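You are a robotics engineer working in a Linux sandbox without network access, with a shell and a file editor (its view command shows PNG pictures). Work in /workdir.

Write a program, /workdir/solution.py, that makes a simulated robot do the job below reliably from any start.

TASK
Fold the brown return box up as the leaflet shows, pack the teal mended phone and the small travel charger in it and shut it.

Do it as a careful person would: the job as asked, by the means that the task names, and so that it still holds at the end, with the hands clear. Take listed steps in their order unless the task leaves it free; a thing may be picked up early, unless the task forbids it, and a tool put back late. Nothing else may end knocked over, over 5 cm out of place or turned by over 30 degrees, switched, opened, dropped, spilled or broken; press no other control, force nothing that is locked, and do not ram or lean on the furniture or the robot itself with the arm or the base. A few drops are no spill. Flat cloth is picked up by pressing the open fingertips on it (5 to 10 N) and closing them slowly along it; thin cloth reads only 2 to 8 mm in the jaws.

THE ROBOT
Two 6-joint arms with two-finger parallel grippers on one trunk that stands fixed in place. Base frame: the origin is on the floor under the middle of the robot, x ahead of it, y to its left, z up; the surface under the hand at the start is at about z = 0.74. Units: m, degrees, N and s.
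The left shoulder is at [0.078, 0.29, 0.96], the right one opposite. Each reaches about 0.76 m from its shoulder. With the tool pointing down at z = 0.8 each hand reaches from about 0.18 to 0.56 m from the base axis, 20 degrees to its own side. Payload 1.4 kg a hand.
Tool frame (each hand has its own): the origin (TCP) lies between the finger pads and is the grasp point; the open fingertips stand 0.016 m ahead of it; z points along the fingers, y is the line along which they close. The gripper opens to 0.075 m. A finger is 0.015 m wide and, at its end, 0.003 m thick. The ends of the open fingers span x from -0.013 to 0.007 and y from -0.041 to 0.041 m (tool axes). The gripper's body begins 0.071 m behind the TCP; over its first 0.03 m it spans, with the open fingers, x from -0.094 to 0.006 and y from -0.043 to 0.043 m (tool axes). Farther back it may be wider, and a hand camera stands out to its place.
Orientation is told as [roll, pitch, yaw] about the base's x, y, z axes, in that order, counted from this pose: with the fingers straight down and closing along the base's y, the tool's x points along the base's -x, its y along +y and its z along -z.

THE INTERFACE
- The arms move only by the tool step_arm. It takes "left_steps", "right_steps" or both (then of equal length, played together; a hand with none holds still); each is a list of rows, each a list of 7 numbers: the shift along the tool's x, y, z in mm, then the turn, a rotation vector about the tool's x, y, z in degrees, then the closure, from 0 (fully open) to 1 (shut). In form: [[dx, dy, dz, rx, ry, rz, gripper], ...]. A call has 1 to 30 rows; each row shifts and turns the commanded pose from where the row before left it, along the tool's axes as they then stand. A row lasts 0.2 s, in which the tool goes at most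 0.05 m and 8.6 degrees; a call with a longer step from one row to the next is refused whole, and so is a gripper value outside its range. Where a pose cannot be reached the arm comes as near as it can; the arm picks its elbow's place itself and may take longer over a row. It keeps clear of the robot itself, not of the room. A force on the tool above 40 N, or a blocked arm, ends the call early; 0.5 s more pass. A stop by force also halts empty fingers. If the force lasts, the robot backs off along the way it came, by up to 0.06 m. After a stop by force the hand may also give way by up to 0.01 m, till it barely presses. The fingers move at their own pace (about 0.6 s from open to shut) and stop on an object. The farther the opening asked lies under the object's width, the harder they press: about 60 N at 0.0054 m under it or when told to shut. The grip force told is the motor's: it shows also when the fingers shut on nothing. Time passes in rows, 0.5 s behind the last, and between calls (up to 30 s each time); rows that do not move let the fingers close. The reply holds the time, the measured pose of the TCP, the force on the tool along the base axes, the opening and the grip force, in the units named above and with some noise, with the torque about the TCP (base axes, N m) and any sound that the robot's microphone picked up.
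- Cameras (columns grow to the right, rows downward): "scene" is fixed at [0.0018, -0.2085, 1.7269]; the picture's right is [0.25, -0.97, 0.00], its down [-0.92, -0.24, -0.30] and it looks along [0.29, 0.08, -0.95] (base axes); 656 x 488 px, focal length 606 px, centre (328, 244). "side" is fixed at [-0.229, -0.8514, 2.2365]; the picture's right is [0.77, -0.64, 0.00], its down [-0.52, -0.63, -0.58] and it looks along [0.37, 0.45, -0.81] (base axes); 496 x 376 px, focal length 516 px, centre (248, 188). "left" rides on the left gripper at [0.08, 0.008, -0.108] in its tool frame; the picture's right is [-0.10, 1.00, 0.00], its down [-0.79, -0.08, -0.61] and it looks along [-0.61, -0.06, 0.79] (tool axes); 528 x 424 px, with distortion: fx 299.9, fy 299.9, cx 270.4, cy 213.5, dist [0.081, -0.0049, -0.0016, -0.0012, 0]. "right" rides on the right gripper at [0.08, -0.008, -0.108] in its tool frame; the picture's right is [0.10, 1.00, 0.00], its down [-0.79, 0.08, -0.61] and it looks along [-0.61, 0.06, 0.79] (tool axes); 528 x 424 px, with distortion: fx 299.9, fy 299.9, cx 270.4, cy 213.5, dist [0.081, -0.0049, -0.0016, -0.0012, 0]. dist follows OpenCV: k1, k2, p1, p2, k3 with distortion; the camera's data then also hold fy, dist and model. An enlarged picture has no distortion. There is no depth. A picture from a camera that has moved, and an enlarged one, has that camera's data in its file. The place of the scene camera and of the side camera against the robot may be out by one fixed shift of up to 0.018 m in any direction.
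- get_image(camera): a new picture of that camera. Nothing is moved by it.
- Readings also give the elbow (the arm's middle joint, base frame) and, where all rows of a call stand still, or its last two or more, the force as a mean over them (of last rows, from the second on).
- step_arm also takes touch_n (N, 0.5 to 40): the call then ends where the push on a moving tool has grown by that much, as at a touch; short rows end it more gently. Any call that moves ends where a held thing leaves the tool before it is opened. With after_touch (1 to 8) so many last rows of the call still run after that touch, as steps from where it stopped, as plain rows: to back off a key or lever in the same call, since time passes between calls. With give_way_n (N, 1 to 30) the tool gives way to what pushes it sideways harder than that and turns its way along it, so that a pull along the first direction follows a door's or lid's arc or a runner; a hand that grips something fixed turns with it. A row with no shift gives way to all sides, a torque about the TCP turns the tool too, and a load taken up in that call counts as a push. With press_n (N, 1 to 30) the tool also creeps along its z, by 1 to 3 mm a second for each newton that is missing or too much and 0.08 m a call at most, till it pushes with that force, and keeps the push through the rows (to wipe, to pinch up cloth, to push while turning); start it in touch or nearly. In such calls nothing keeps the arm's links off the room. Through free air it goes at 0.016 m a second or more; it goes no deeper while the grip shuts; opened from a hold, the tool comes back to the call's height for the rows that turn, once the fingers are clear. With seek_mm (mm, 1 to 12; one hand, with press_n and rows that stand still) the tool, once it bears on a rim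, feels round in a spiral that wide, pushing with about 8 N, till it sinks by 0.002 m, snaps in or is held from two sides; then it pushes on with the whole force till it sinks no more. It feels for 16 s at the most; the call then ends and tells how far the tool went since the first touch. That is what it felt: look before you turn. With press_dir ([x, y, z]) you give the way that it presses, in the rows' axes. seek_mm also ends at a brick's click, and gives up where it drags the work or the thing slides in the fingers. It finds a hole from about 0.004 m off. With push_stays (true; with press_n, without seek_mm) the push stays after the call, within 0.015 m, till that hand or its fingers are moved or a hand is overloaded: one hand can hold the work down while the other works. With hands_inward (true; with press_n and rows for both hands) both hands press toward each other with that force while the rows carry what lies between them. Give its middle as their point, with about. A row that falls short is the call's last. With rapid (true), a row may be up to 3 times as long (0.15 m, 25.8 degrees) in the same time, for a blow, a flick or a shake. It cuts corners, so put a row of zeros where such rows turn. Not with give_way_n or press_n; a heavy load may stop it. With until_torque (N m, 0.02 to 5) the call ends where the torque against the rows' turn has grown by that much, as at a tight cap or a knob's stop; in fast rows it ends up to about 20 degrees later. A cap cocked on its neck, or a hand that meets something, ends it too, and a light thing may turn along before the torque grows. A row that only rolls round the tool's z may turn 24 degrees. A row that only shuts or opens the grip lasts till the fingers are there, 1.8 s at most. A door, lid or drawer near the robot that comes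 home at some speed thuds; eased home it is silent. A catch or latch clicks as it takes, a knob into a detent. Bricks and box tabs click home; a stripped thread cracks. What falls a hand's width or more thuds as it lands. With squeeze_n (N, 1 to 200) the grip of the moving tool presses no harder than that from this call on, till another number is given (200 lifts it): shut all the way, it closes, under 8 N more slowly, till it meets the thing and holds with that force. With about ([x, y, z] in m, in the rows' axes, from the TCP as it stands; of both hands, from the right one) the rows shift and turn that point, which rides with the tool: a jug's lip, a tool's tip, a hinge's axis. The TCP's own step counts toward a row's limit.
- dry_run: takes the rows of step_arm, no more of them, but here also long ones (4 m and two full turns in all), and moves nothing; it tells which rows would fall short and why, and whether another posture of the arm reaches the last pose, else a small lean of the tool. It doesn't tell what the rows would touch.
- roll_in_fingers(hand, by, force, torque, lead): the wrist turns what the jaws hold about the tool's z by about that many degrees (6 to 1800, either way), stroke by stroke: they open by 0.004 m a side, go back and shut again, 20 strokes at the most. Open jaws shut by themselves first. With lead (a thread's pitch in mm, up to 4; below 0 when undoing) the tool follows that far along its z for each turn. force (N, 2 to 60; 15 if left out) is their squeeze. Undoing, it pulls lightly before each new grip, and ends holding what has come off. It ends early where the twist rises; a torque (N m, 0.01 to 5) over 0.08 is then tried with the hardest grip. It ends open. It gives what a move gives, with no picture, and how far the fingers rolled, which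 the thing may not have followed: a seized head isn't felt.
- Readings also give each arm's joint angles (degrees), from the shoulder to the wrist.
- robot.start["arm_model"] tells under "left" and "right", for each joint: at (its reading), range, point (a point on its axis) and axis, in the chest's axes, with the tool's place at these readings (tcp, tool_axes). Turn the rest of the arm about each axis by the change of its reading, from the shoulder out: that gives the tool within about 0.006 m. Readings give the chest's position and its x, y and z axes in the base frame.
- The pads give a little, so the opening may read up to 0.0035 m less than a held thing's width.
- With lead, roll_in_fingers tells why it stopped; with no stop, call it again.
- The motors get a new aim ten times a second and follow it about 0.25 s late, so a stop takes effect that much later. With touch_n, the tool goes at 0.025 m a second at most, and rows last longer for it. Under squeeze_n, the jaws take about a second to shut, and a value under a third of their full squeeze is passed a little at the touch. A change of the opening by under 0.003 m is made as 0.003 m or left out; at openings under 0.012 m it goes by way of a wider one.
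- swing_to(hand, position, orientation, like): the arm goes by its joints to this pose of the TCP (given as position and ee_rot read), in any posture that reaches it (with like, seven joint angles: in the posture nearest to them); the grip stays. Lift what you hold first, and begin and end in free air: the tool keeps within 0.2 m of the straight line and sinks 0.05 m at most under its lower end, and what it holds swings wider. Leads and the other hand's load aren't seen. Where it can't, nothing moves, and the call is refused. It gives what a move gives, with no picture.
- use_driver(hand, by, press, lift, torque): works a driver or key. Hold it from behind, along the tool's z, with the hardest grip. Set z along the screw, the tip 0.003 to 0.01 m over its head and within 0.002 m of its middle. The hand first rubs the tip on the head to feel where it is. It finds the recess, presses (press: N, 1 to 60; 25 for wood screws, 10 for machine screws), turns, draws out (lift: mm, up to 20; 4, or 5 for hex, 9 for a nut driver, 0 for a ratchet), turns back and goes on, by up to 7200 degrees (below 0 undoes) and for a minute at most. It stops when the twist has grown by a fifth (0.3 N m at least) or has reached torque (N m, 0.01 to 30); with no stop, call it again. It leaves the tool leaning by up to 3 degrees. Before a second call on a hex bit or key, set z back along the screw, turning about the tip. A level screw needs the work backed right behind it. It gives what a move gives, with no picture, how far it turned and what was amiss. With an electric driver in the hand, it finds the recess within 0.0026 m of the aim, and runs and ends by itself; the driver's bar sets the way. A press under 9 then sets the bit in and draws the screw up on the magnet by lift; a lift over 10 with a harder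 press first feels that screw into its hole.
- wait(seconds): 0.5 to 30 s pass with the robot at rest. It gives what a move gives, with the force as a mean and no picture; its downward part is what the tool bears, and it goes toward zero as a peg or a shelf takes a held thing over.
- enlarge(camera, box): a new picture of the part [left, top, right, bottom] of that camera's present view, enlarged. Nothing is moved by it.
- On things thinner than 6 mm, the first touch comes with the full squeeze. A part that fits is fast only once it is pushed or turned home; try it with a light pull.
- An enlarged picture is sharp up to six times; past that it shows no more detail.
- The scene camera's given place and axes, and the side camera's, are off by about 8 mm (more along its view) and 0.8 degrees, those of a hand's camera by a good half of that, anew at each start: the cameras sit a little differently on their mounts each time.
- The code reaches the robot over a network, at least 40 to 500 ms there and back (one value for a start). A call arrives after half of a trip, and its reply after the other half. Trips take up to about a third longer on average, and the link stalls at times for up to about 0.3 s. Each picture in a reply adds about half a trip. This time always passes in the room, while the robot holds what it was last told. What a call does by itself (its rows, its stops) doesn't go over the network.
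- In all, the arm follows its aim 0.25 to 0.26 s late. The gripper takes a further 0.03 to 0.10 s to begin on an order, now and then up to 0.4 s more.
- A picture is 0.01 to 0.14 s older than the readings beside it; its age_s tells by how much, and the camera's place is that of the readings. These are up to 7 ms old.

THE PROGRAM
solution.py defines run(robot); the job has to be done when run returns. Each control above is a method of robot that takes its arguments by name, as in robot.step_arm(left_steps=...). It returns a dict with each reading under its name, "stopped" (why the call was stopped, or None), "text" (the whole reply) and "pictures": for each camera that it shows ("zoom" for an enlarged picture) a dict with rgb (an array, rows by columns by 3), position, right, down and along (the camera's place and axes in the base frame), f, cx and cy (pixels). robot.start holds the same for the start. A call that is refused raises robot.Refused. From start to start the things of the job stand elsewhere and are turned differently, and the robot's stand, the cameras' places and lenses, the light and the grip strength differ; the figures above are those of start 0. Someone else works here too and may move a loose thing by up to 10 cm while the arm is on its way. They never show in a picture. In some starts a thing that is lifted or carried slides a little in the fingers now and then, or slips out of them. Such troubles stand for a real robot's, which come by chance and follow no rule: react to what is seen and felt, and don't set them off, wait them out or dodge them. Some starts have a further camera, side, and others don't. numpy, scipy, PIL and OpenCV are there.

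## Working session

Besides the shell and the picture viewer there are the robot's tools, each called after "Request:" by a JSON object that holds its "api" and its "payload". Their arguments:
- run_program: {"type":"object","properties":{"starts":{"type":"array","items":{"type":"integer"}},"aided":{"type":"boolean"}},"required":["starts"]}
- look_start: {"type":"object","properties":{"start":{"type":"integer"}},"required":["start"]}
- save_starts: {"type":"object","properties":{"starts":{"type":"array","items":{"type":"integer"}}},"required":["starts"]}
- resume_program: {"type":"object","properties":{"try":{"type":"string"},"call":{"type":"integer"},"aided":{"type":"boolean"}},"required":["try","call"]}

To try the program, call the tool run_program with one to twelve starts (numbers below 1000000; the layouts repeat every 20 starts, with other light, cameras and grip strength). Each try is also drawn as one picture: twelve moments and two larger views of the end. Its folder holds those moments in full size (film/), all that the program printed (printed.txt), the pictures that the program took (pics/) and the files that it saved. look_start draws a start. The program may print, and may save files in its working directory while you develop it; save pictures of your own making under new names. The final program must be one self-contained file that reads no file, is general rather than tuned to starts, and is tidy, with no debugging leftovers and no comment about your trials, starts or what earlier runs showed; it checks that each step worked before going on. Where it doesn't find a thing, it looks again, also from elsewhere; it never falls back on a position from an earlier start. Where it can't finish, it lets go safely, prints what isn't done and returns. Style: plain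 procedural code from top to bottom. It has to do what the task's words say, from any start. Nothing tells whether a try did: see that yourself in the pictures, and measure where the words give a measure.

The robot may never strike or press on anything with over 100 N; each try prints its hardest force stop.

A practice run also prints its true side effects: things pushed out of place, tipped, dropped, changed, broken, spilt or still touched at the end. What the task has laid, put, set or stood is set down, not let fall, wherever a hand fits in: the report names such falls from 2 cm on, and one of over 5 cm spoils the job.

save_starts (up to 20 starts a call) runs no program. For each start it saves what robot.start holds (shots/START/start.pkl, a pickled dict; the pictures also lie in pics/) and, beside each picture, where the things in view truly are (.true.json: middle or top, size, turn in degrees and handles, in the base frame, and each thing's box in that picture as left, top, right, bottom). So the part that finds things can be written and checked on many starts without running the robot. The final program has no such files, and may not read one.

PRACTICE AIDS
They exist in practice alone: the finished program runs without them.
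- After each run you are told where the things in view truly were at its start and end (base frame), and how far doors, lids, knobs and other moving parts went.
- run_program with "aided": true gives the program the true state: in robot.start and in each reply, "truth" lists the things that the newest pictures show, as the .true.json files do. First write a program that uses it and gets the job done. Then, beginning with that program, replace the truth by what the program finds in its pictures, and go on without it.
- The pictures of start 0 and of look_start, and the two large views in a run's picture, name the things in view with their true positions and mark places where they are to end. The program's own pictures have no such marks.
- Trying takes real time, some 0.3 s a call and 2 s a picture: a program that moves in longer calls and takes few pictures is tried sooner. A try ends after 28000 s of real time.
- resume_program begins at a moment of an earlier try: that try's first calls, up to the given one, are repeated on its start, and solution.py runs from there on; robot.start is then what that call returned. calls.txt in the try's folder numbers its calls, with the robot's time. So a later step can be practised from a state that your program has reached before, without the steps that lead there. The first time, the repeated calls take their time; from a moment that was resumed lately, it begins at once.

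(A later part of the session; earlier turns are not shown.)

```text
truly, at the end (base frame, m): brown return box middle [0.384, 0.116, 0.747], turned -6.0 degrees; teal mended phone middle [0.378, 0.138, 0.757], turned -6.0 degrees; brown return box inside top [0.384, 0.118, 0.749], turned -6.0 degrees; small travel charger middle [0.447, 0.023, 0.757], turned 42.0 degrees; brown return box lid flap middle [0.402, 0.286, 0.862], turned to 64.9 degrees (shut 90.0, open 0.0); brown return box left lid wing middle [0.321, 0.249, 0.822], turned to 93.3 degrees (shut 90.0, open 0.0); brown return box lid middle [0.398, 0.249, 0.81], turned to 3.6 degrees (shut 90.0, open 0.0); brown return box left back ear middle [0.332, 0.18, 0.766], turned to 90.9 degrees (shut 90.0, open 0.0); brown return box right lid wing middle [0.473, 0.234, 0.822], turned to 92.9 degrees (shut 90.0, open 0.0); brown return box back wall middle [0.392, 0.192, 0.76], turned to 38.6 degrees (shut 90.0, open 0.0); brown return box left side middle [0.304, 0.124, 0.767], turned to 92.0 degrees (shut 90.0, open 0.0); brown return box right back ear middle [0.449, 0.166, 0.767], turned to 94.4 degrees (shut 90.0, open 0.0)
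truly, parts that move: brown return box left lid wing turns from 90 (shut) to 0 (open) degrees: 0 at the start, 0 to 172 on the way, 93.3 at the end; brown return box left back ear turns from 90 (shut) to 0 (open) degrees: 0 at the start, -4.7 to 168.7 on the way, 90.9 at the end; brown return box lid flap turns from 90 (shut) to 0 (open) degrees: -0 at the start, -0 to 118.2 on the way, 64.9 at the end; brown return box lid turns from 90 (shut) to 0 (open) degrees: -0 at the start, -1.5 to 15.4 on the way, 3.6 at the end; brown return box left side turns from 90 (shut) to 0 (open) degrees: 0 at the start, -3.9 to 136.7 on the way, 92 at the end; brown return box back wall turns from 90 (shut) to 0 (open) degrees: 0 at the start, -1.4 to 90.7 on the way, 38.6 at the end; brown return box right lid wing turns from 90 (shut) to 0 (open) degrees: 0 at the start, 0 to 172 on the way, 92.9 at the end; brown return box left front ear turns from 90 (shut) to 0 (open) degrees: 0 at the start, -4.8 to 147.5 on the way, 89.5 at the end
cal 0.66 2.3 [(7, 0), (7, 12)] edge 0.312 -3 0.343
40 room 483,172,-19
62 lay th 445,179,-35
84 lay th 391,229,-98
c -1 128 first 393,232,-98 Rside 74(73)
f 1.4 r 58 f 4.2 c -1 192 second 397,229,-99 Lside 78(80)
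lag 5 216 move t 387,172,-4
323 ears 388,175,-4 LfrE 81(82) LbkE 90(92) RfrE 81 RbkE 94(95)
aside 15 f 4.6 f 4.6 >> 407 click, click STOP press_on_:1671/press_tab row 3 (left hand): the held thing left the tool; the comman
p 5 423 front 384,175,-3
lag 2 442 move t 375,93,-3
485 back 376,90,-3 bk 36(41) lid 12(5!)
f 7.7 r 58 f 1.4 c 1 563 flap 375,93,-4 flap 62(65)
lag 5 584 move t 525,135,90
f 6.3 r 50 f 2.8 c -1 689 left w 529,141,92 Lwing 90
f 4.9 r 58 f 1.4 c 1 792 right  532,139,90 Rwing 94(93)
lag 6 816 move t 379,111,-7
854 phone 395,133,12
lag 4 875 move t 381,119,-5
phone 0.06 [ 6.  -3.6  0. ] -0.68
912 phone 381,119,-5
charger 0.03 [211.7 -61.9   0. ] -0.02
Could not charger this time: the right hand cannot reach its work
934 charge 381,119,-5
charger 0.03 [211.7 -62.8   0. ] 0.18
Could not charger this time: the right hand cannot reach its work
955 charge 381,119,-5
charger 0.03 [217.2 -63.4   0. ] -0.07
Could not charger this time: the right hand cannot reach its work
975 charge 381,119,-5
NOT DONE: could not charger
```

```bash
cd /workdir; ls; ls runs | tail -20; wc -l src/*.py solution.py; cat mk.sh
```

```text
__pycache__
mk.sh
pics
runs
shots
solution.py
src
src_078
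src_108
src_122
src_139
src_147
src_154
src_158
src_163
start0
w
163_start40
163_start41
163_start42
163_start43
163_start44
163_start45
163_start46
163_start47
163_start48
163_start49
164_start42
164_start43
164_start45
164_start47
164_start50
164_start51
164_start52
164_start53
164_start57
164_start59
   424 src/a_core.py
   395 src/b_see.py
    43 src/c_box.py
   156 src/c_fit.py
   268 src/d_move.py
   207 src/dev.py
    73 src/e_cal.py
   473 src/f_fold.py
    13 src/full.py
   152 src/g_lid.py
   169 src/h_things.py
   121 src/i_run.py
    13 src/x.py
  2494 solution.py
  5001 total
#!/bin/bash
cd /workdir/src; if [ $# = 0 ]; then set a_core.py b_see.py c_box.py c_fit.py d_move.py f_fold.py g_lid.py h_things.py dev.py e_cal.py i_run.py x.py; fi; cat "$@" > ../solution.py; python3 -m py_compile ../solution.py
```

```bash
cd /workdir; cat src/a_core.py
```

```text
import itertools
import re

import cv2
import numpy as np
from scipy.optimize import least_squares
from scipy.spatial.transform import Rotation

HANDS = ("left", "right")
DEG = np.pi / 180
UP = np.array([0.0, 0.0, 1.0])
BOARD_Z = 0.746          # the top of the work board; the calibration ties both arms to this plane
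CARD = 0.0028            # thickness of the card

S = {}                   # all that the program has learnt so far


class GiveUp(Exception):
    """One try at a step has failed."""


class Unfinished(Exception):
    """The job cannot be finished."""


# ---------------------------------------------------------------- poses

def rx(a):
    c, s = np.cos(a), np.sin(a)
    return np.array([[1, 0, 0], [0, c, -s], [0, s, c]])


def ry(a):
    c, s = np.cos(a), np.sin(a)
    return np.array([[c, 0, s], [0, 1, 0], [-s, 0, c]])


def rz(a):
    c, s = np.cos(a), np.sin(a)
    return np.array([[c, -s, 0], [s, c, 0], [0, 0, 1]])


def rot(v):
    return cv2.Rodrigues(np.asarray(v, float))[0]


def rotvec(R):
    return Rotation.from_matrix(R).as_rotvec()


def frame(R=np.eye(3), p=(0, 0, 0)):
    T = np.eye(4)
    T[:3, :3] = R
    T[:3, 3] = p
    return T


def inv(T):
    return frame(T[:3, :3].T, -T[:3, :3].T @ T[:3, 3])


def nudge(x):
    return frame(rot(x[3:]), x[:3])


def carry(T, X):
    return np.asarray(X) @ T[:3, :3].T + T[:3, 3]


def shifted(T, d):
    return frame(T[:3, :3], T[:3, 3] + d)


def unit(v):
    return np.asarray(v, float) / np.linalg.norm(v)


def norm(v):
    return float(np.linalg.norm(v))


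def wrap(a):
    return (a + np.pi) % (2 * np.pi) - np.pi


def yaw_of(T):
    return np.arctan2(T[1, 0], T[0, 0])


def between(A, B, t):
    return frame(A[:3, :3] @ rot(t * rotvec(A[:3, :3].T @ B[:3, :3])), A[:3, 3] + t * (B[:3, 3] - A[:3, 3]))


def tool(fingers, camera_side):
    """Tool axes with the fingers along one direction and the hand camera toward another."""
    z = unit(fingers)
    x = unit(np.asarray(camera_side, float) - z * (z @ camera_side))
    return np.stack([x, np.cross(z, x), z], 1)


def toward(heading):
    return np.array([np.cos(heading * DEG), np.sin(heading * DEG), 0.0])


def leaning(heading, tilt, camera_heading):
    """Tool axes of a hand whose top leans toward one heading and whose camera stands toward another (degrees)."""
    return rot(np.cross(UP, toward(heading)) * tilt * DEG) @ tool(-UP, toward(camera_heading))


# ---------------------------------------------------------------- the arms

ARM_FOOT = {"left": np.array([0.06, 0.3, 0.96]), "right": np.array([0.06, -0.3, 0.96])}
SHOULDER, UPPER_ARM, FOREARM, FOREARM_BEND, WRIST = 0.02, 0.264, 0.2522, 13.76 * DEG, 0.074
TCP = np.array([0.044, 0, 0.1663])                       # from the wrist's middle, tool axes
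TIP = frame(p=(0, 0, 0.016))                             # the fingertips, from the TCP
POINT_DOWN = np.diag([-1.0, 1.0, -1.0])
LOWEST = np.array([-120, -30, 22, -86, -84, -115]) * DEG
HIGHEST = np.array([120, 110, 165, 86, 84, 115]) * DEG
STIFFNESS = np.array([80, 80, 80, 10, 10, 10.0])         # N m / rad
FRICTION = np.array([0.31, 0.3, 0.5, 0.51, 0.58, 0.6]) * DEG             # how far a joint trails its aim,
FRICTION_BY_LOAD = np.array([0, 0.083, 0.043, 0.32, 0.75, 0]) * DEG      # and how much farther for each N m of weight
WEIGHTS = np.array([14.7, 9.8, 4.9, 8.8])                # N, at the elbow, the wrist's two joints and the hand
BACKLASH = np.array([0.18, 0.07, 0.05, 0.0, 0.07, 0.1]) * DEG


def links(hand, q):
    """Shoulder, elbow, the wrist's two joints and the TCP's pose at the joint angles q."""
    A = rz(q[0])
    shoulder = ARM_FOOT[hand] + A[:, 0] * SHOULDER
    elbow = shoulder + A @ ry(q[1])[:, 2] * UPPER_ARM
    pitch = elbow + A @ ry(q[1] + q[2] - FOREARM_BEND)[:, 2] * FOREARM
    B = A @ ry(q[1] + q[2] + q[3])
    wrist = pitch + B[:, 2] * WRIST
    R = B @ rx(q[4]) @ rz(q[5])
    return shoulder, elbow, pitch, wrist, frame(R, wrist + R @ TCP)


def forward(hand, q):
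    return links(hand, q)[4]


def inverse(hand, T):
    W = T[:3, 3] - T[:3, :3] @ TCP - ARM_FOOT[hand]
    turn = np.arctan2(W[1], W[0])
    W, R = rz(-turn) @ W, rz(-turn) @ T[:3, :3]
    pitch = np.arctan2(R[0, 2], R[2, 2]) % (2 * np.pi)
    M = ry(-pitch) @ R
    x, z = W[0] - SHOULDER - WRIST * np.sin(pitch), W[2] - WRIST * np.cos(pitch)
    bend = np.arccos(np.clip((x * x + z * z - UPPER_ARM ** 2 - FOREARM ** 2) / (2 * UPPER_ARM * FOREARM), -1, 1))
    lift = np.arctan2(x, z) - np.arctan2(FOREARM * np.sin(bend), UPPER_ARM + FOREARM * np.cos(bend))
    bend += FOREARM_BEND
    return np.array([turn, lift, bend, pitch - lift - bend, np.arctan2(-M[1, 2], M[2, 2]), np.arctan2(-M[0, 1], M[0, 0])])


def foot_error(hand, fix):
    foot = frame(p=ARM_FOOT[hand])
    return foot @ nudge(fix[6:12]) @ inv(foot)


def true_tip(hand, q, side=0.0, fix=None):
    """Where the fingertips truly are at these motor angles; side tells where each joint sits in its play."""
    fix = S[hand]["fix"] if fix is None else fix
    return foot_error(hand, fix) @ forward(hand, q + fix[:6] - BACKLASH * side) @ TIP


def joints_for(hand, T):
    fix = S[hand]["fix"]
    return inverse(hand, inv(foot_error(hand, fix)) @ T @ inv(TIP)) - fix[:6]


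def joints_in_range(hand, T):
    """Joint angles for this pose; where the arm is too short or the wrist too bent, the hand tilts about its fingertips."""
    q = joints_for(hand, T)
    axis = rz(q[0])[:, 1]
    for tilt in np.arange(0.5, 40, 0.5):
        if q[2] > LOWEST[2] - DEG and q[3] < HIGHEST[3] + DEG:
            break
        q = joints_for(hand, frame(rot(-axis * tilt * DEG) @ T[:3, :3], T[:3, 3]))
    return np.clip(q, LOWEST - DEG, HIGHEST + DEG)


def camera_room(T):
    """How far the hand camera stays from the robot's shelf at this pose."""
    x, _, z = carry(T, (0.08, 0, -0.124))
    return max(x - 0.19, z - 0.9)


def joint_slack(hand, T):
    """How far, in degrees, the nearest joint stays from its end at this pose."""
    q = joints_for(hand, T)
    return min((q - LOWEST).min(), (HIGHEST - q).min()) / DEG


def slack(hand, T):
    """The joints' slack, or less where the camera has little room; 2 mm of that count as a degree."""
    return min(joint_slack(hand, T), camera_room(T) / 0.002)


def play_side(hand):
    return np.tanh((S[hand]["aim"] - S[hand]["q"]) / (0.2 * DEG))


def tip(hand):
    return true_tip(hand, S[hand]["q"], play_side(hand))


def give(hand, q, force, point=None):
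    """How far the soft joints give when the hand pushes with this force at this point (the fingertips if None)."""
    T = true_tip(hand, q)
    own = np.zeros(3) if point is None else carry(inv(T), point)
    return np.array([carry(true_tip(hand, q + e * 1e-5), own) - carry(T, own) for e in np.eye(6)]) @ force / 1e-5 / STIFFNESS


def friction(hand, q):
    def energy(q):
        _, elbow, pitch, wrist, T = links(hand, q)
        return WEIGHTS @ (elbow[2], pitch[2], wrist[2], carry(T, (-0.04, 0, -0.1))[2])

    return FRICTION + FRICTION_BY_LOAD * np.abs(np.array([energy(q + e * 1e-4) for e in np.eye(6)]) - energy(q)) / 1e-4


def read_pose(reply, hand):
    R = Rotation.from_euler("xyz", reply[hand + "_ee_rot"], degrees=True).as_matrix() @ POINT_DOWN
    return frame(R, reply[hand + "_position"])


def note(reply):
    S["reply"] = reply
    S["clicks"] = S.get("clicks", 0) + "".join(re.findall(r"heard:.*", reply["text"])).count("click")
    for hand in HANDS:
        S[hand]["q"] = inverse(hand, read_pose(reply, hand))
        S[hand]["width"] = reply[hand + "_width"]


def swing(hand, T):
    """A free move to an absolute pose, after which the arm's aim is known exactly."""
    q = joints_for(hand, T)
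    pose = forward(hand, q)
    angles = Rotation.from_matrix(pose[:3, :3] @ POINT_DOWN).as_euler("xyz", degrees=True)
    note(S["robot"].swing_to(hand=hand, position=pose[:3, 3].tolist(), orientation=angles.tolist()))
    S[hand].update(aim=q, goal=T, astray=False, load=np.zeros(6))


def rows_between(hand, a, b, parts, grip):
    poses = [forward(hand, q) for q in np.linspace(a, b, parts + 1)]
    steps = [inv(A) @ B for A, B in zip(poses, poses[1:])]
    return [[*(D[:3, 3] * 1000).tolist(), *(rotvec(D[:3, :3]) / DEG).tolist(), float(grip)] for D in steps]


def short_rows(text):
    """The numbers of the rows that a reply names as out of reach."""
    return [int(n) for rows in re.findall(r"(?:fall short|as far as the arm can): row ([\d, ]+)", text) for n in rows.split(",")]


def send(aims, grips=None, **options):
    """Play lists of joint aims, one row each, or more where a row would be too long."""
    count = max(len(a) for a in aims.values())
    done = 0
    while done < count:
        rows, owner = {hand: [] for hand in aims}, []
        for i in range(done, count):
            ends = {hand: np.clip(a[min(i, len(a) - 1)], LOWEST - DEG, HIGHEST + DEG) for hand, a in aims.items()}
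            steps = [inv(forward(hand, S[hand]["aim"])) @ forward(hand, q) for hand, q in ends.items()]
            parts = int(max(max(norm(D[:3, 3]) / 0.045, norm(rotvec(D[:3, :3])) / (7.8 * DEG)) for D in steps)) + 1
            if owner and len(owner) + parts > 30:
                break
            for hand, q in ends.items():
                if grips and hand in grips:
                    S[hand]["grip"] = grips[hand][min(i, len(grips[hand]) - 1)]
                rows[hand] += rows_between(hand, S[hand]["aim"], q, parts, S[hand]["grip"])
                S[hand]["aim"] = q
            owner += [i] * parts
        was = {h: S[h]["q"] for h in HANDS}
        reply = S["robot"].step_arm(**{hand + "_steps": r for hand, r in rows.items()}, **options)
        note(reply); log(aims, was)
        done = owner[-1] + 1
        if reply["stopped"]:
            if not S.get("quiet"): print("STOP", where(), reply["stopped"][11:70])
            others = {hand: [S[hand]["aim"]] * 3 for hand in HANDS if hand not in aims and S[hand]["load"].any()}
            for hand in HANDS:
                S[hand].update(aim=S[hand]["q"], astray=True)
            if "left the tool" not in reply["stopped"]:
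                for hand in HANDS:
                    S[hand]["load"] = np.zeros(6)
                raise GiveUp(reply["stopped"])
            if others:
                send(others)
            done = owner[min(int(re.search(r"row (\d+)", reply["stopped"])[1]), len(owner)) - 1]
        elif short_rows(reply["text"]):
            print("SHORT", where(), [l[:5] + re.sub("the arm would|short by| degrees", "", l[58:]) for l in reply["text"].splitlines() if "reach" in l])
            for hand in aims:
                S[hand].update(aim=S[hand]["q"] + S[hand]["load"], astray=True)
            if max(map(float, re.findall(r"short by ([\d.]+) m", reply["text"])), default=1) > 0.012:
                raise GiveUp("a hand could not get to its place")


def aims_along(hand, poses, pushes=None, leeway=0.046):
    """Joint aims that lead the soft, rubbing joints through these poses; pushes lists a force and its point for each.
    A push is cut down where the aim would lie so far off that the arm counts as blocked."""
    arm = S[hand]
    side = np.clip((arm["aim"] - arm["q"] - arm["load"]) / friction(hand, arm["q"]), -1, 1)
    last, aims = arm["q"], []
    for i, T in enumerate(poses):
        q = joints_in_range(hand, T)
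        force, point = pushes[i][0] if pushes else (np.zeros(3), None)
        load = give(hand, q, force, point)
        side = np.clip(side + (q - last) / (0.12 * DEG), -1, 1)
        lead = (friction(hand, q) + BACKLASH) * side
        while norm((forward(hand, q + lead + load) - forward(hand, q))[:3, 3]) > min(leeway + 0.0046 * norm(force), 0.124):
            force, load = 0.97 * force, 0.97 * load
        aims.append(q + lead + load)
        arm["load"] = load
        last = q
    arm["goal"] = poses[-1]
    return aims


def line(A, B, pace=0.02):
    turn = norm(rotvec(A[:3, :3].T @ B[:3, :3]))
    n = int(max(norm(B[:3, 3] - A[:3, 3]) / pace, turn / (7 * DEG))) + 1
    return [between(A, B, (i + 1) / n) for i in range(n)]


def route(hand, stations, pace=0.02):
    poses, last = [], tip(hand)
    for T in stations:
        poses += line(last, T, pace)
        last = T
    return poses


def follow(hand, poses, pushes=None, grip=None, rest=0, leeway=0.046):
    aims = aims_along(hand, poses, pushes, leeway)
    send({hand: aims + aims[-1:] * rest}, None if grip is None else {hand: np.atleast_1d(grip)})


def press_on(hand, poses, pushes):
    """Build up a strong push; a stretched arm that then counts as blocked pushes less."""
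    try:
        follow(hand, poses, pushes, rest=2, leeway=0.07)
    except GiveUp:
        follow(hand, poses[-6:], pushes[-6:], rest=2)


def track(hand, poses, pushes, piece=3, most=7.0, grips=None, behind=1.0, extra=np.zeros(6)):
    """Follow a path against a load: after every few rows, what the joints lag behind is added to their aims, and returned.
    Where the fingertips are farther behind than is allowed, the path waits for them."""
    arm = S[hand]
    aims = aims_along(hand, poses, pushes)
    limit = np.abs([give(hand, arm["q"], most * e) for e in np.eye(3)]).max(0) + 0.5 * DEG
    for i in range(0, len(poses), piece):
        part = aims[i:i + piece]
        T = poses[i + len(part) - 1]
        for gain in (0.7, 1, 1, 1, 1):
            send({hand: [a + extra for a in part]}, None if grips is None else {hand: grips[i:i + piece][-len(part):]})
            extra = np.clip(extra + gain * (joints_in_range(hand, T) + BACKLASH * play_side(hand) - arm["q"]), -limit, limit)
            if S.get("trace") == "polar" and "H" in S: polar(hand, S["H"], str(np.int32(np.round((tip(hand) - T)[:3, 3] @ S["H"][:3, :3] * 1000))))
            elif S.get("trace") in HANDS: trace(hand, T)
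            if norm((T - tip(hand))[:3, 3]) < behind:
                break
            part = part[-1:]
    arm["load"] = arm["load"] + extra
    return extra


def ease_off(hand, poses):
    """Follow these poses while the push that the hand has built up fades away."""
    load = S[hand]["load"]
    aims = aims_along(hand, poses)
    send({hand: [a + load * share for a, share in zip(aims, np.linspace(1, 0, len(aims) + 1)[1:])]})


def settle(hand, T=None, within=0.0012):
    """Correct the aim until the fingertips rest at T."""
    arm = S[hand]
    T = arm["goal"] = arm["goal"] if T is None else T
    for allowed in (0.035, 0.018, 0.012):
        off = (tip(hand) - T)[:3, 3]
        if norm(off) < within:
            return True
        if norm(np.r_[off[:2], max(off[2], 0.4 * off[2])]) > allowed:
            peek("blocked", hand); print("off", where(), (tip(hand) - T)[:3, 3] * 1000, arm["q"] / DEG, (arm["aim"] - arm["q"]) / DEG, (joints_for(hand, T) - arm["q"]) / DEG, allowed)
            raise GiveUp(f"something is in the way of the {hand} hand")
        error = joints_in_range(hand, T) + BACKLASH * play_side(hand) - arm["q"]
        lead = (arm["aim"] - arm["q"] - arm["load"]) * np.sign(error)
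        lead = np.sign(error) * np.maximum(lead, 0.75 * friction(hand, arm["q"]))
        off = np.abs(error) > np.array([0.06, 0.07, 0.08, 0.15, 0.15, 0.5]) * DEG
        rest = 0.5 * (arm["aim"] - arm["q"] - arm["load"])
        send({hand: [arm["q"] + arm["load"] + np.where(off, lead + error, rest)]})
    return norm(tip(hand)[:3, 3] - T[:3, 3]) < within


def go(hand, *stations, pace=0.03, grip=None, within=None):
    follow(hand, route(hand, stations, pace), grip=grip, rest=3 if within else 0)
    if within:
        settle(hand, within=within)


def push(hand, force, rows=3):
    """Push with the fingertips from where they are."""
    arm = S[hand]
    load = give(hand, arm["q"], force)
    aim = arm["q"] + load + friction(hand, arm["q"]) * np.clip(load / (0.5 * DEG), -1, 1)
    arm["load"] = load
    send({hand: list(np.linspace(arm["aim"], aim, rows + 1)[1:])})


def closure(width):
    return float(np.clip(1 - width / 0.075, 0, 1))


def set_grip(hand, closure, rows=3, **options):
    send({hand: [S[hand]["aim"]] * rows}, {hand: [closure]}, **options)


def begin(robot):
    S.clear()
    S["robot"] = robot
    for hand in HANDS:
        S[hand] = dict(fix=FIX_GUESS.copy(), grip=0.0, load=np.zeros(6), astray=True, views=[], apexes=[])
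    note(robot.start)
    for hand in HANDS:
        S[hand]["aim"] = S[hand]["q"]
        S[hand]["mount"] = inv(read_pose(robot.start, hand) @ TIP) @ camera_frame(robot.start["pictures"][hand])
```

```bash
cd /workdir; cat src/h_things.py src/g_lid.py src/i_run.py src/x.py
```

```text
# ---------------------------------------------------------------- the phone and the charger

SIZES = {"phone": np.array([0.112, 0.046, 0.017]), "charger": np.array([0.045, 0.032, 0.023])}     # the charger without its prongs
BERTHS = {"phone": 0.0225, "charger": -0.024}       # where each lies in the box, toward the lid from its middle
BITES = {"phone": 0.004, "charger": 0.012}           # how high above their undersides the fingertips take them


def blobs(name, picture):
    """Patches on the table that look like the thing, as (misfit, pose on the board)."""
    rgb = np.log(cv2.GaussianBlur(picture["rgb"].astype(np.float32), (0, 0), 0.7) + 6)
    image = rgb[..., 1] - rgb[..., 0] if name == "phone" else rgb.min(2)
    image[picture["hidden"]] = np.nan
    size = SIZES[name]
    xs, ys = np.arange(0.1, 0.8, 0.001), np.arange(-0.55, 0.5, 0.001)
    view = np.min([from_above(picture, image, xs, ys, BOARD_Z + share * size[2]) for share in ((0.3, 0.9) if name == "phone" else (0.8,))], 0)
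    if not np.isfinite(view).any():
        return
    if name == "phone":
        levels, tidying = np.nanpercentile(view, 80) + np.array([0.035, 0.06, 0.1, 0.17, 0.3]), cv2.MORPH_CLOSE
    else:
        levels, tidying = np.arange(3.9, 5.5, 0.12), cv2.MORPH_OPEN
    for level in levels:
        mask = cv2.morphologyEx(np.uint8(view > level), tidying, np.ones((9, 9), np.uint8))
        for contour in cv2.findContours(mask, cv2.RETR_LIST, cv2.CHAIN_APPROX_SIMPLE)[0]:
            (column, row), sides, angle = cv2.minAreaRect(contour)
            off = np.abs(np.sort(sides)[::-1] - size[:2] * 1000 - 2)
            filled = cv2.contourArea(cv2.convexHull(contour) if name == "phone" else contour) / (sides[0] * sides[1] + 1)
            if off.max() < 16 and filled > 0.75 and cv2.contourArea(contour, True) < 0:
                yaw = (90 - angle if sides[0] > sides[1] else -angle) * DEG
                pose = frame(rz(yaw), (xs[0] + row / 1000, ys[0] + column / 1000, BOARD_Z))
                ring = sample(view, cv2.boxPoints(((column, row), (sides[0] + 18, sides[1] + 18), angle))[None])
                core = sample(view, cv2.boxPoints(((column, row), (sides[0] - 14, sides[1] - 14), angle))[None])
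                contrast = np.nanmin(core) - np.nanmax(ring) if name == "charger" and np.isfinite(ring).any() else 1
                yield off.sum() / 20 + 3 * (1 - filled) - min(contrast, 1), pose


def find_thing(name, picture):
    found = sorted(blobs(name, picture), key=lambda pair: pair[0])
    if name == "charger" and "phone" in S:
        found = [pair for pair in found if (np.abs(inv(S["phone"]) @ pair[1])[:2, 3] > SIZES["phone"][:2] / 2).any()]
    S["dbg"] = found
    if found and found[0][0] < 0.45:
        pose = found[0][1]
        return shifted(pose, UP * CARD * (np.abs(inv(S["box"]) @ pose)[:2, 3] < (0.08, 0.06)).all())


def locate(name):
    """Look for a thing with the scene camera, and from above with the right hand where that fails."""
    for x, y in ((0.42, -0.17), (0.38, 0.1)):
        pose = find_thing(name, look_closely(corners((-260, 260), (-240, 240), (0,)) + (x, y, BOARD_Z)))
        if pose is not None:
            return pose
    for x, y in ((0.32, -0.25), (0.48, -0.25), (0.46, -0.05), (0.32, 0.0)):
        travel("right", viewpoint("right", np.array([x, y, BOARD_Z]), leaning(180, 10, 180), 0.34), grip=0.0)
        pose = find_thing(name, look("right"))
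        if pose is not None:
            return pose
    raise GiveUp(f"the {name} is not to be seen")


def berth(name):
    return S["box"] @ frame(p=(0, BERTHS[name], CARD / 2))


def is_packed(name):
    """Whether the thing lies in the box, clear of where the lid's wings and flap come down."""
    if name not in S:
        return False
    u, v, _ = carry(inv(S["box"]) @ S[name], corners((-500, 500), (-500, 500), (0,)) * SIZES[name]).T
    return np.abs(u).max() < 0.072 and v.min() > -0.053 and v.max() < 0.06


def carrying_plans(name):
    """Ways to take a thing across its width and set it in its berth: over it, on it, before the box, over the berth, in it."""
    for tilt in (0, 12, -10, 24, 33):
        for ends in ((0, 0), (180, 0), (0, 180), (180, 180)):
            hold = frame(leaning(0, tilt, 0), (0, 0, BITES[name] + 0.005 * abs(np.sin(tilt * DEG))))
            take, put = (T @ frame(rz(end * DEG)) @ hold for T, end in zip((S[name], berth(name)), ends))
            before = shifted(put, S["box"][:3, 1] * (-0.075 - SIZES[name][1] / 2 - BERTHS[name]))
            yield [shifted(take, UP * 0.075), take, shifted(before, UP * 0.028), shifted(put, UP * 0.047), put]


def free_spot(name):
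    """The nearest place on the board that is well within the right hand's reach, off the box's way and away from the other thing."""
    others = [S[thing][:2, 3] for thing in SIZES if thing != name and thing in S]
    spots = itertools.product(np.linspace(max(0.3, S["near"] + 0.05), 0.45, 6), np.linspace(-0.14, max(-0.26, S["edge"][1, 3] - 0.52), 5))
    return min(map(np.array, spots), key=lambda p: norm(p - S[name][:2, 3]) + sum(9 * max(0, 0.12 - norm(p - q)) for q in others))


def shifting_plans(name):
    """Holds, askew if need be, on a thing that lies in the way or out of reach: over it, on it, and on a free spot."""
    shift = np.r_[free_spot(name) - S[name][:2, 3], 0]
    for twist, roll, tilt, end in itertools.product((0, 18, -18), (0, 11, -11), (0, 15, -12, 30, -22, 42), (0, 180)):
        height = max(BITES[name], 0.002 + 0.033 * abs(np.sin(roll * DEG))) + 0.005 * abs(np.sin(tilt * DEG))
        hold = S[name] @ frame(rz((end + twist) * DEG) @ rx(roll * DEG) @ leaning(0, tilt, 0), (0, 0, height))
        yield [shifted(hold, UP * 0.06), hold, shifted(hold, shift)]


def take(name, plans):
    """Close in on a thing, watching it through the hand camera, and grip it; returns the rest of the way."""
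    width = SIZES[name][1]
    for height in (0.06, 0.03) * 3:
        plan = best_of("right", plans(name), 8)
        over = shifted(plan[1], UP * height)
        if height > 0.05:
            come_to("right", over, 0.0, 0.1, 0.004)
        else:
            travel("right", over)
        last, picture = S[name], look("right")
        keep(f"{S['robot'].n}_{name}", picture)
        seen = find_thing(name, picture)
        if seen is None and height > 0.05 and norm(last[:2, 3] - S.get("missed", 0)) > 0.01:
            S["missed"] = last[:2, 3]
            raise GiveUp(f"the {name} is not where it was")
        S[name] = last if seen is None else seen
        if norm((S[name] - last)[:3, 3]) > 0.006: print(name, height, (S[name] - last)[:3, 3] * 1000, round(S["dbg"][0][0], 2))
        if height < 0.05 and norm((S[name] - last)[:2, 3]) < 0.01:
            break
    plan = best_of("right", plans(name), 8)
    travel("right", shifted(plan[1], UP * 0.025), grip=closure(width + 0.02))
    go("right", plan[1], pace=0.01, within=0.002)
    set_grip("right", 1.0, rows=6, squeeze_n=35)
    if not 0.6 * width < S["right"]["width"] < width + (0.004 if plans is carrying_plans else 0.012):
        set_grip("right", 0.0, squeeze_n=200)
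        raise GiveUp(f"the {name} is not in the fingers")
    return plan[2:]


def set_down(T):
    follow("right", [shifted(T, UP * z) for z in (0.003, 0.001, 0, 0)], [[(-UP * f, None)] for f in (0, 1, 2, 2)], rest=2)
    peek("down", "right")
    set_grip("right", closure(S["right"]["width"] + 0.006), squeeze_n=200)
    go("right", drawn_back(tip("right"), 0.05), pace=0.01)
    withdraw("right")


def shift_thing(name):
    end, = take(name, shifting_plans)
    go("right", shifted(tip("right"), UP * 0.028), shifted(end, UP * 0.028), pace=0.015, within=0.003)
    go("right", shifted(end, UP * 0.005), pace=0.01)
    set_down(end)
    S[name] = locate(name)


def pack(name):
    S[name] = locate(name)
    for _ in range(3):
        if first_clear("right", carrying_plans(name), 8, 2) is None:
            shift_thing(name)
        else:
            break
    before, over, put = take(name, carrying_plans)
    taken = tip("right")
    try:
        if (np.abs(inv(S["box"]) @ S[name])[:2, 3] > (0.1, 0.08)).any():
            go("right", shifted(taken, UP * 0.03), pace=0.012)
            travel("right", before)
        go("right", above(tip("right"), over[2, 3] - BOARD_Z), pace=0.012, within=0.002)
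        peek("held", "right")
        travel("right", over)
        settle("right", within=0.0015)
        go("right", shifted(put, UP * 0.005), pace=0.01, within=0.0015)
    except GiveUp:
        come_to("right", shifted(taken, UP * 0.005), None, 0.07)
        set_down(taken)
        raise
    set_down(put)


def tray_lifted(angle):
    """The move that turns the tray up about the back crease."""
    return crease("back") @ frame(ry(angle * DEG)) @ inv(crease("back"))


def take_front(height, lift=0):
    """Take the finished front wall between the right hand's fingers, in a way that lets them lift it by this angle."""
    holds = (S["box"] @ frame(leaning(180, aside, 180), (along, -0.0581, height)) for along in (0, 0.03, -0.03) for aside in (15, 25, 35, 0))
    hold, _ = best_of("right", ([hold, tray_lifted(lift) @ hold] for hold in holds), 10)
    come_to("right", hold, closure(0.026))
    set_grip("right", 1.0, rows=5, squeeze_n=30)
    return hold


def release_front():
    ease_off("right", [tip("right")] * 2)
    set_grip("right", closure(0.022), squeeze_n=200)
    withdraw("right")


def raise_back():
    """Break the back crease by lifting the tray while the back wall is pinned, then swing that wall upright with the lid on it."""
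    hold = take_front(0.02, 12)
    H = crease("back")
    out = heading(H[:3, 0])
    expect({"back": 38}, ("back", "lid"))
    pin("left", spot(22, 75, 1.4), leans_of("left", out, (50, 45)), 22)
    lifts = [tray_lifted(angle) @ hold for angle in np.linspace(0, 25, 12)]
    track("right", lifts, [[(UP * min(i, 2), None)] for i in range(len(lifts))], most=4)
    peek("broken", "left", "right")
    ease_off("right", lifts[::-1])
    unpin("left")
    follow("right", lifts[:1] * 3, [[(-UP * 4, None)]] * 3)
    peek("unpinned", "left", "right")
    angles, radii = np.r_[np.arange(2, 105, 3), 104], np.r_[np.linspace(0.172, 0.14, 20), [0.14] * 16]
    start, *poses = best_of("left", ([touching(R, carry(H, (0.205, 0, 0.001)), -UP)] + arc(H, R, angles, radii)[0]
                                     for R in leans_of("left", out, (52, 45))))
    come_to("left", start, 1.0)
    go("left", poses[0], pace=0.008)
    follow("left", poses[1:], rest=2)
    peek("back up", "left", "right")
    follow("left", poses[:11:-1])
    go("left", drawn_back(tip("left"), 0.06))
    release_front()
    withdraw("left")


def crease_flat(name, folder, pin_at, along, turns, peak):
    """Rock the box onto its lid, so that a wing or the flap comes down on one hand's fingertips, and fold that flat.
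    The other hand pins the lid at a distance from the back crease."""
    pinner, sense = other(folder), -SIDES[folder]
    H = crease(name, angles={**S["angles"], "back": 0, "lid": 0})
    along *= np.sign(H[:3, 1] @ S["box"][:3, 1])
    out = heading(H[:3, 0])

    def plan(R):
        under = touching(R, carry(H, (0.011, along, -CARD / 2)), -UP)
        return [shifted(drawn_back(under, 0.03), H[:3, 0] * 0.01), under] + panel_way(H, R, 0.0315, peak, 22, along)[0]

    start, under, *_ = best_of(folder, (plan(leaning(out + off, 50, out + off + sense * camera)) for off in turns for camera in (95, 80, 65)), 3)
    come_to(folder, start, 1.0, 0.14, 0.004)
    go(folder, under, pace=0.012, within=0.0015)

    def rocking(R):
        panels = [crease("back") @ frame(ry(-angle * DEG)) for angle in np.linspace(S["angles"]["back"] + 14, 0, 16)]
        return [touching(R, carry(P, (pin_at, 0, CARD / 2)), -P[:3, 2]) for P in panels]

    rock = best_of(pinner, map(rocking, leans_of(pinner, out + 180, (31, 36))), 3)
    come_to(pinner, rock[0], 1.0, 0.14)
    forces = np.r_[np.zeros(len(rock) - 3), np.linspace(1, 20, 8)]
    try:
        press_on(pinner, rock + rock[-1:] * 5, [[(-UP * f + H[:3, 0] * min(f, 2), None)] for f in forces])
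        peek("rocked", folder, pinner)
        slid = H[:3, 0] * 0.002 - UP * 0.0015 * (name != "flap")
        expect({}, ("back", "lid"), (name,))
        fold_panel(folder, name, shifted(H, slid), under[:3, :3], 0.0315, peak, along)
        unpin(pinner)
        follow(pinner, rock[-5::-1])
        for hand in (pinner, folder):
            withdraw(hand)
    finally:
        clear_hands()
        rock_back()


def rock_back():
    """The box may stay on its lid: nudge the tray's front down. A box that lies level is not touched."""
    hinge = S["box"] @ frame(p=(0, 0.0616, 0))
    way = [carry(hinge @ frame(rx(-tilt * DEG)), (0, -0.126, 0.016)) for tilt in np.linspace(58, 24, 9)]
    way += [way[-1] - S["box"][:3, 1] * out for out in (0.008, 0.016, 0.024, 0.032)]
    hand = "right" if S["box"][1, 3] < 0.05 or abs(yaw_of(S["box"])) < 45 * DEG else "left"
    home = heading(ARM_FOOT[hand] - way[-1])
    poses = best_of(hand, ([frame(leaning(home, tilt, home), point) for point in way] for tilt in (0, 10, 20, 30)))
    come_to(hand, poses[0], 1.0, 0.16, 0.004)
    peek("rock1", hand)
    follow(hand, poses[1:], rest=1)
    peek("rock2", hand)
    withdraw(hand)


def on_corner(back, lid, lean, width, depth):
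    """The left hand's pose astride the lid's front corner, with its rear fingertip this far down the lid's outer face."""
    P = placed("lid", angles={"back": back, "lid": lid})
    rear = heading(S["box"][:3, 1])
    R = leaning(rear, lean, rear + 90) @ ry(-np.interp(lean, (-30, 50), (22, 10)) * DEG)
    return frame(R, carry(P, (0.01, 0.215 - depth, -CARD / 2 - 0.0005)) - R[:, 1] * np.sign(R[:, 1] @ S["box"][:3, 1]) * width / 2)


def lid_way(keys, counts):
    """Each key holds the back wall's and the lid's crease angles, the hand's lean, its opening and depth (mm), and its push."""
    rows = np.vstack([keys[:1]] + [np.linspace(a, b, n + 1)[1:] for a, b, n in zip(keys, keys[1:], counts)])
    return ([on_corner(*row[:3], *row[3:5] / 1000) for row in rows], [[(in_section(row[5:]), None)] for row in rows],
            [closure(row[3] / 1000) for row in rows])


def lid_station():
    return station(-6 - yaw_of(S["edge"]) / DEG, 0.35, 0.05, np.clip(S["edge"][1, 3] - 0.11, 0.07, 0.215))


def lead_lid(keys, counts, extra):
    poses, pushes, grips = lid_way(keys, counts)
    return track("left", poses[1:], pushes[1:], grips=grips[1:], most=3, extra=extra)


def shut_lid():
    """Swing the lid over with the left hand astride its corner; the front finger bends the flap in behind the front wall."""
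    upright, seated = (89, 17, 42, 35, 22, -1.5, -3), (77, 79, -24, 35, 22, 1.5, -1.5)
    tucked, entered = (80, 89, -36, 24, 22, 1, -2.5), (84, 90.5, -10, 27, 22, 0, -4)
    take_front(0.026)
    poses, pushes, grips = lid_way([(30, 3, 52, 50, 14, 0, 0), (42, 5, 52, 50, 14, 0, 0), (70, 8, 52, 46, 14, -1.3, 0.5),
                                    (86, 10, 50, 40, 18, -2, -1), upright], (3, 7, 5, 4))
    come_to("left", drawn_back(poses[0], 0.03), closure(0.05), 0.16)
    expect({"back": 88, "lid": 92, "flap": 86}, ("back", "lid"))
    track("left", poses, pushes, grips=grips, most=3)
    release_front()
    extra = lead_lid([upright, (89, 40, 0, 35, 22, -1, -2.5), (88, 60, -14, 35, 22, 0, -2), seated], (9, 6, 6), np.zeros(6))
    for _ in range(3):
        extra = lead_lid([seated, (77, 79, -24, 24, 22, 1.5, -1.5), tucked, (82, 90, -23, 25, 22, 0.5, -3.5), entered], (3, 6, 3, 3), extra)
        print("z", round((tip("left") - S["left"]["goal"])[2, 3] * 1000), end=" ")
        if tip("left")[2, 3] < S["left"]["goal"][2, 3] + 0.011:
            break
        extra = lead_lid([entered, (82, 76, -10, 35, 22, 0, -1.5), seated], (3, 3), np.zeros(6))
    else:
        raise GiveUp("the flap does not go in")
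    lead_lid([entered, (87, 90, 8, 28, 22, 0, -5), (90, 90, 12, 28, 22, -1, -8), (90, 90, 12, 28, 22, -1, -14)], (3, 3, 3), extra)
    T = tip("left")
    ease_off("left", [shifted(T, UP * z) for z in (0.001, 0.001, 0.002, 0.003)])
    go("left", shifted(T, UP * 0.03), pace=0.006)
    peek("let go", "left")
    withdraw("left")


# ---------------------------------------------------------------- the job

def bent(name, least):
    return lambda: S["angles"][name] >= least


def inner_side():
    """The side that lies on the board while the blank lies along its left edge."""
    return "right" if yaw_of(S["box"]) < 0 else "left"


def is_by_edge(goal):
    off = inv(goal) @ S["box"]
    return abs(off[0, 3]) < 0.017 and abs(off[1, 3]) < 0.03 and abs(yaw_of(off)) < 10 * DEG


def lay_by_edge():
    goal = side_station(inner_side())
    move = slide_box if max(S["angles"][side + " side"] for side in SIDES) > 45 else drag_by_slot
    until("lay the blank by the board's edge", lambda: is_by_edge(goal), lambda: move(goal), 5)


def first_side():
    if S["angles"][inner_side() + " side"] < 20:
        lay_by_edge()
    raise_inner_side(inner_side())


def second_side():
    side = other(inner_side())
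    if S["angles"][side + " side"] < 20 and carry(inv(S["edge"]), crease(side + " side")[:3, 3])[1] < -0.015:
        lay_by_edge()
    if S["angles"][side + " side"] > 20 and S["box"][1, 3] > 0.21:
        bring_box(shifted(S["box"], S["edge"][:3, 1] * (0.18 - S["box"][1, 3])), 0.02, 10)
    raise_outer_side(side)


def front_station():
    return station(0, 0.385, 0.05, max(0.072, S["edge"][1, 3] - 0.17))


def in_the_way():
    """The loose things that lie where the right hand has to come under the box's front."""
    places = {name: carry(inv(front_station()), S[name][:3, 3]) for name in SIZES if name in S}
    return [name for name, (u, v, _) in places.items() if u < 0.06 and v > -0.26]


def make_room():
    for name in SIZES:
        S[name] = locate(name)
    for name in in_the_way():
        shift_thing(name)


def ears():
    bring_box(front_station(), 0.02, 8)
    fold_ears()


def front():
    make_room()
    bring_box(front_station(), 0.015, 5)
    fold_front()


def back():
    bring_box(station(0, 0.345, 0.045, max(0.175, S["edge"][1, 3] - 0.09)), 0.015, 6)
    raise_back()


def flap():
    bring_box(station(0, 0.345, 0.045, max(0.18, S["edge"][1, 3] - 0.09)), 0.02, 10)
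    crease_flat("flap", "left", 0.102, 0, (0, -12, -24), 116)


def wing(side):
    """The lid points toward the robot; where it juts over the board's near edge, the hands work nearer to the tray."""
    beyond = min(0.195, 0.56 - S["near"])
    bring_box(station(90 - yaw_of(S["edge"]) / DEG, 0.48, beyond, np.clip(S["edge"][1, 3] - 0.14, 0.13, 0.17)), 0.014, 5)
    nearer = np.clip(S["near"] + 0.185 - 0.4 - carry(inv(S["edge"]), S["box"][:3, 3])[0], 0, 0.018)
    crease_flat(side + " wing", other(side), 0.114 - nearer, 0.006 - nearer, (0, -4 * SIDES[side]), 168)


def packing(name):
    bring_box(lid_station(), 0.02, 8)
    pack(name)
    S[name] = locate(name)


def lid():
    bring_box(lid_station(), 0.02, 8)
    shut_lid()


STEPS = [
    ("room", lambda: "charger" in S and not in_the_way(), make_room),
    ("first", lambda: S["angles"][inner_side() + " side"] > 60, first_side),
    ("second", lambda: S["angles"][other(inner_side()) + " side"] > 66, second_side),
    ("ears", lambda: not open_ears(), ears),
    ("front", bent("front", 84), front),
    ("tabs", lambda: "front" in S["caught"], press_front_again),
    ("back", bent("back", 25), back),
    ("flap", bent("flap", 39), flap),
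    ("left wing", bent("left wing", 78), lambda: wing("left")),
    ("right wing", bent("right wing", 78), lambda: wing("right")),
    ("phone", lambda: is_packed("phone"), lambda: packing("phone")),
    ("charger", lambda: is_packed("charger"), lambda: packing("charger")),
    ("lid", lambda: S["angles"]["back"] + S["angles"]["lid"] > 173, lid)]


def job(first=None, last=None, tries=3):
    names = [s[0] for s in STEPS]
    try:
        for what, done, step in STEPS[names.index(first) if first else 0:names.index(last) + 1 if last else None]:
            S["trace"] = S.get("traces", {}).get(what)
            until(what, done, step, tries)
            ckpt(what.replace(" ", "_"))
    except Unfinished as trouble:
        print("NOT DONE:", trouble)


def run(robot):
    begin(Counted(robot))
    get_bearings()
    gauge()
    ckpt("cal")
    S["peeks"] = ["blocked", "snag", "press on", "rocked", "let go"]
    S["mute"] = ["back ear", "inner"]
    S["tofile"] = True
    S["traces"] = {"left wing": "polar", "right wing": "polar", "lid": "left"}
    S["watch"] = ["back", "lid", "wing"]
    job()
```

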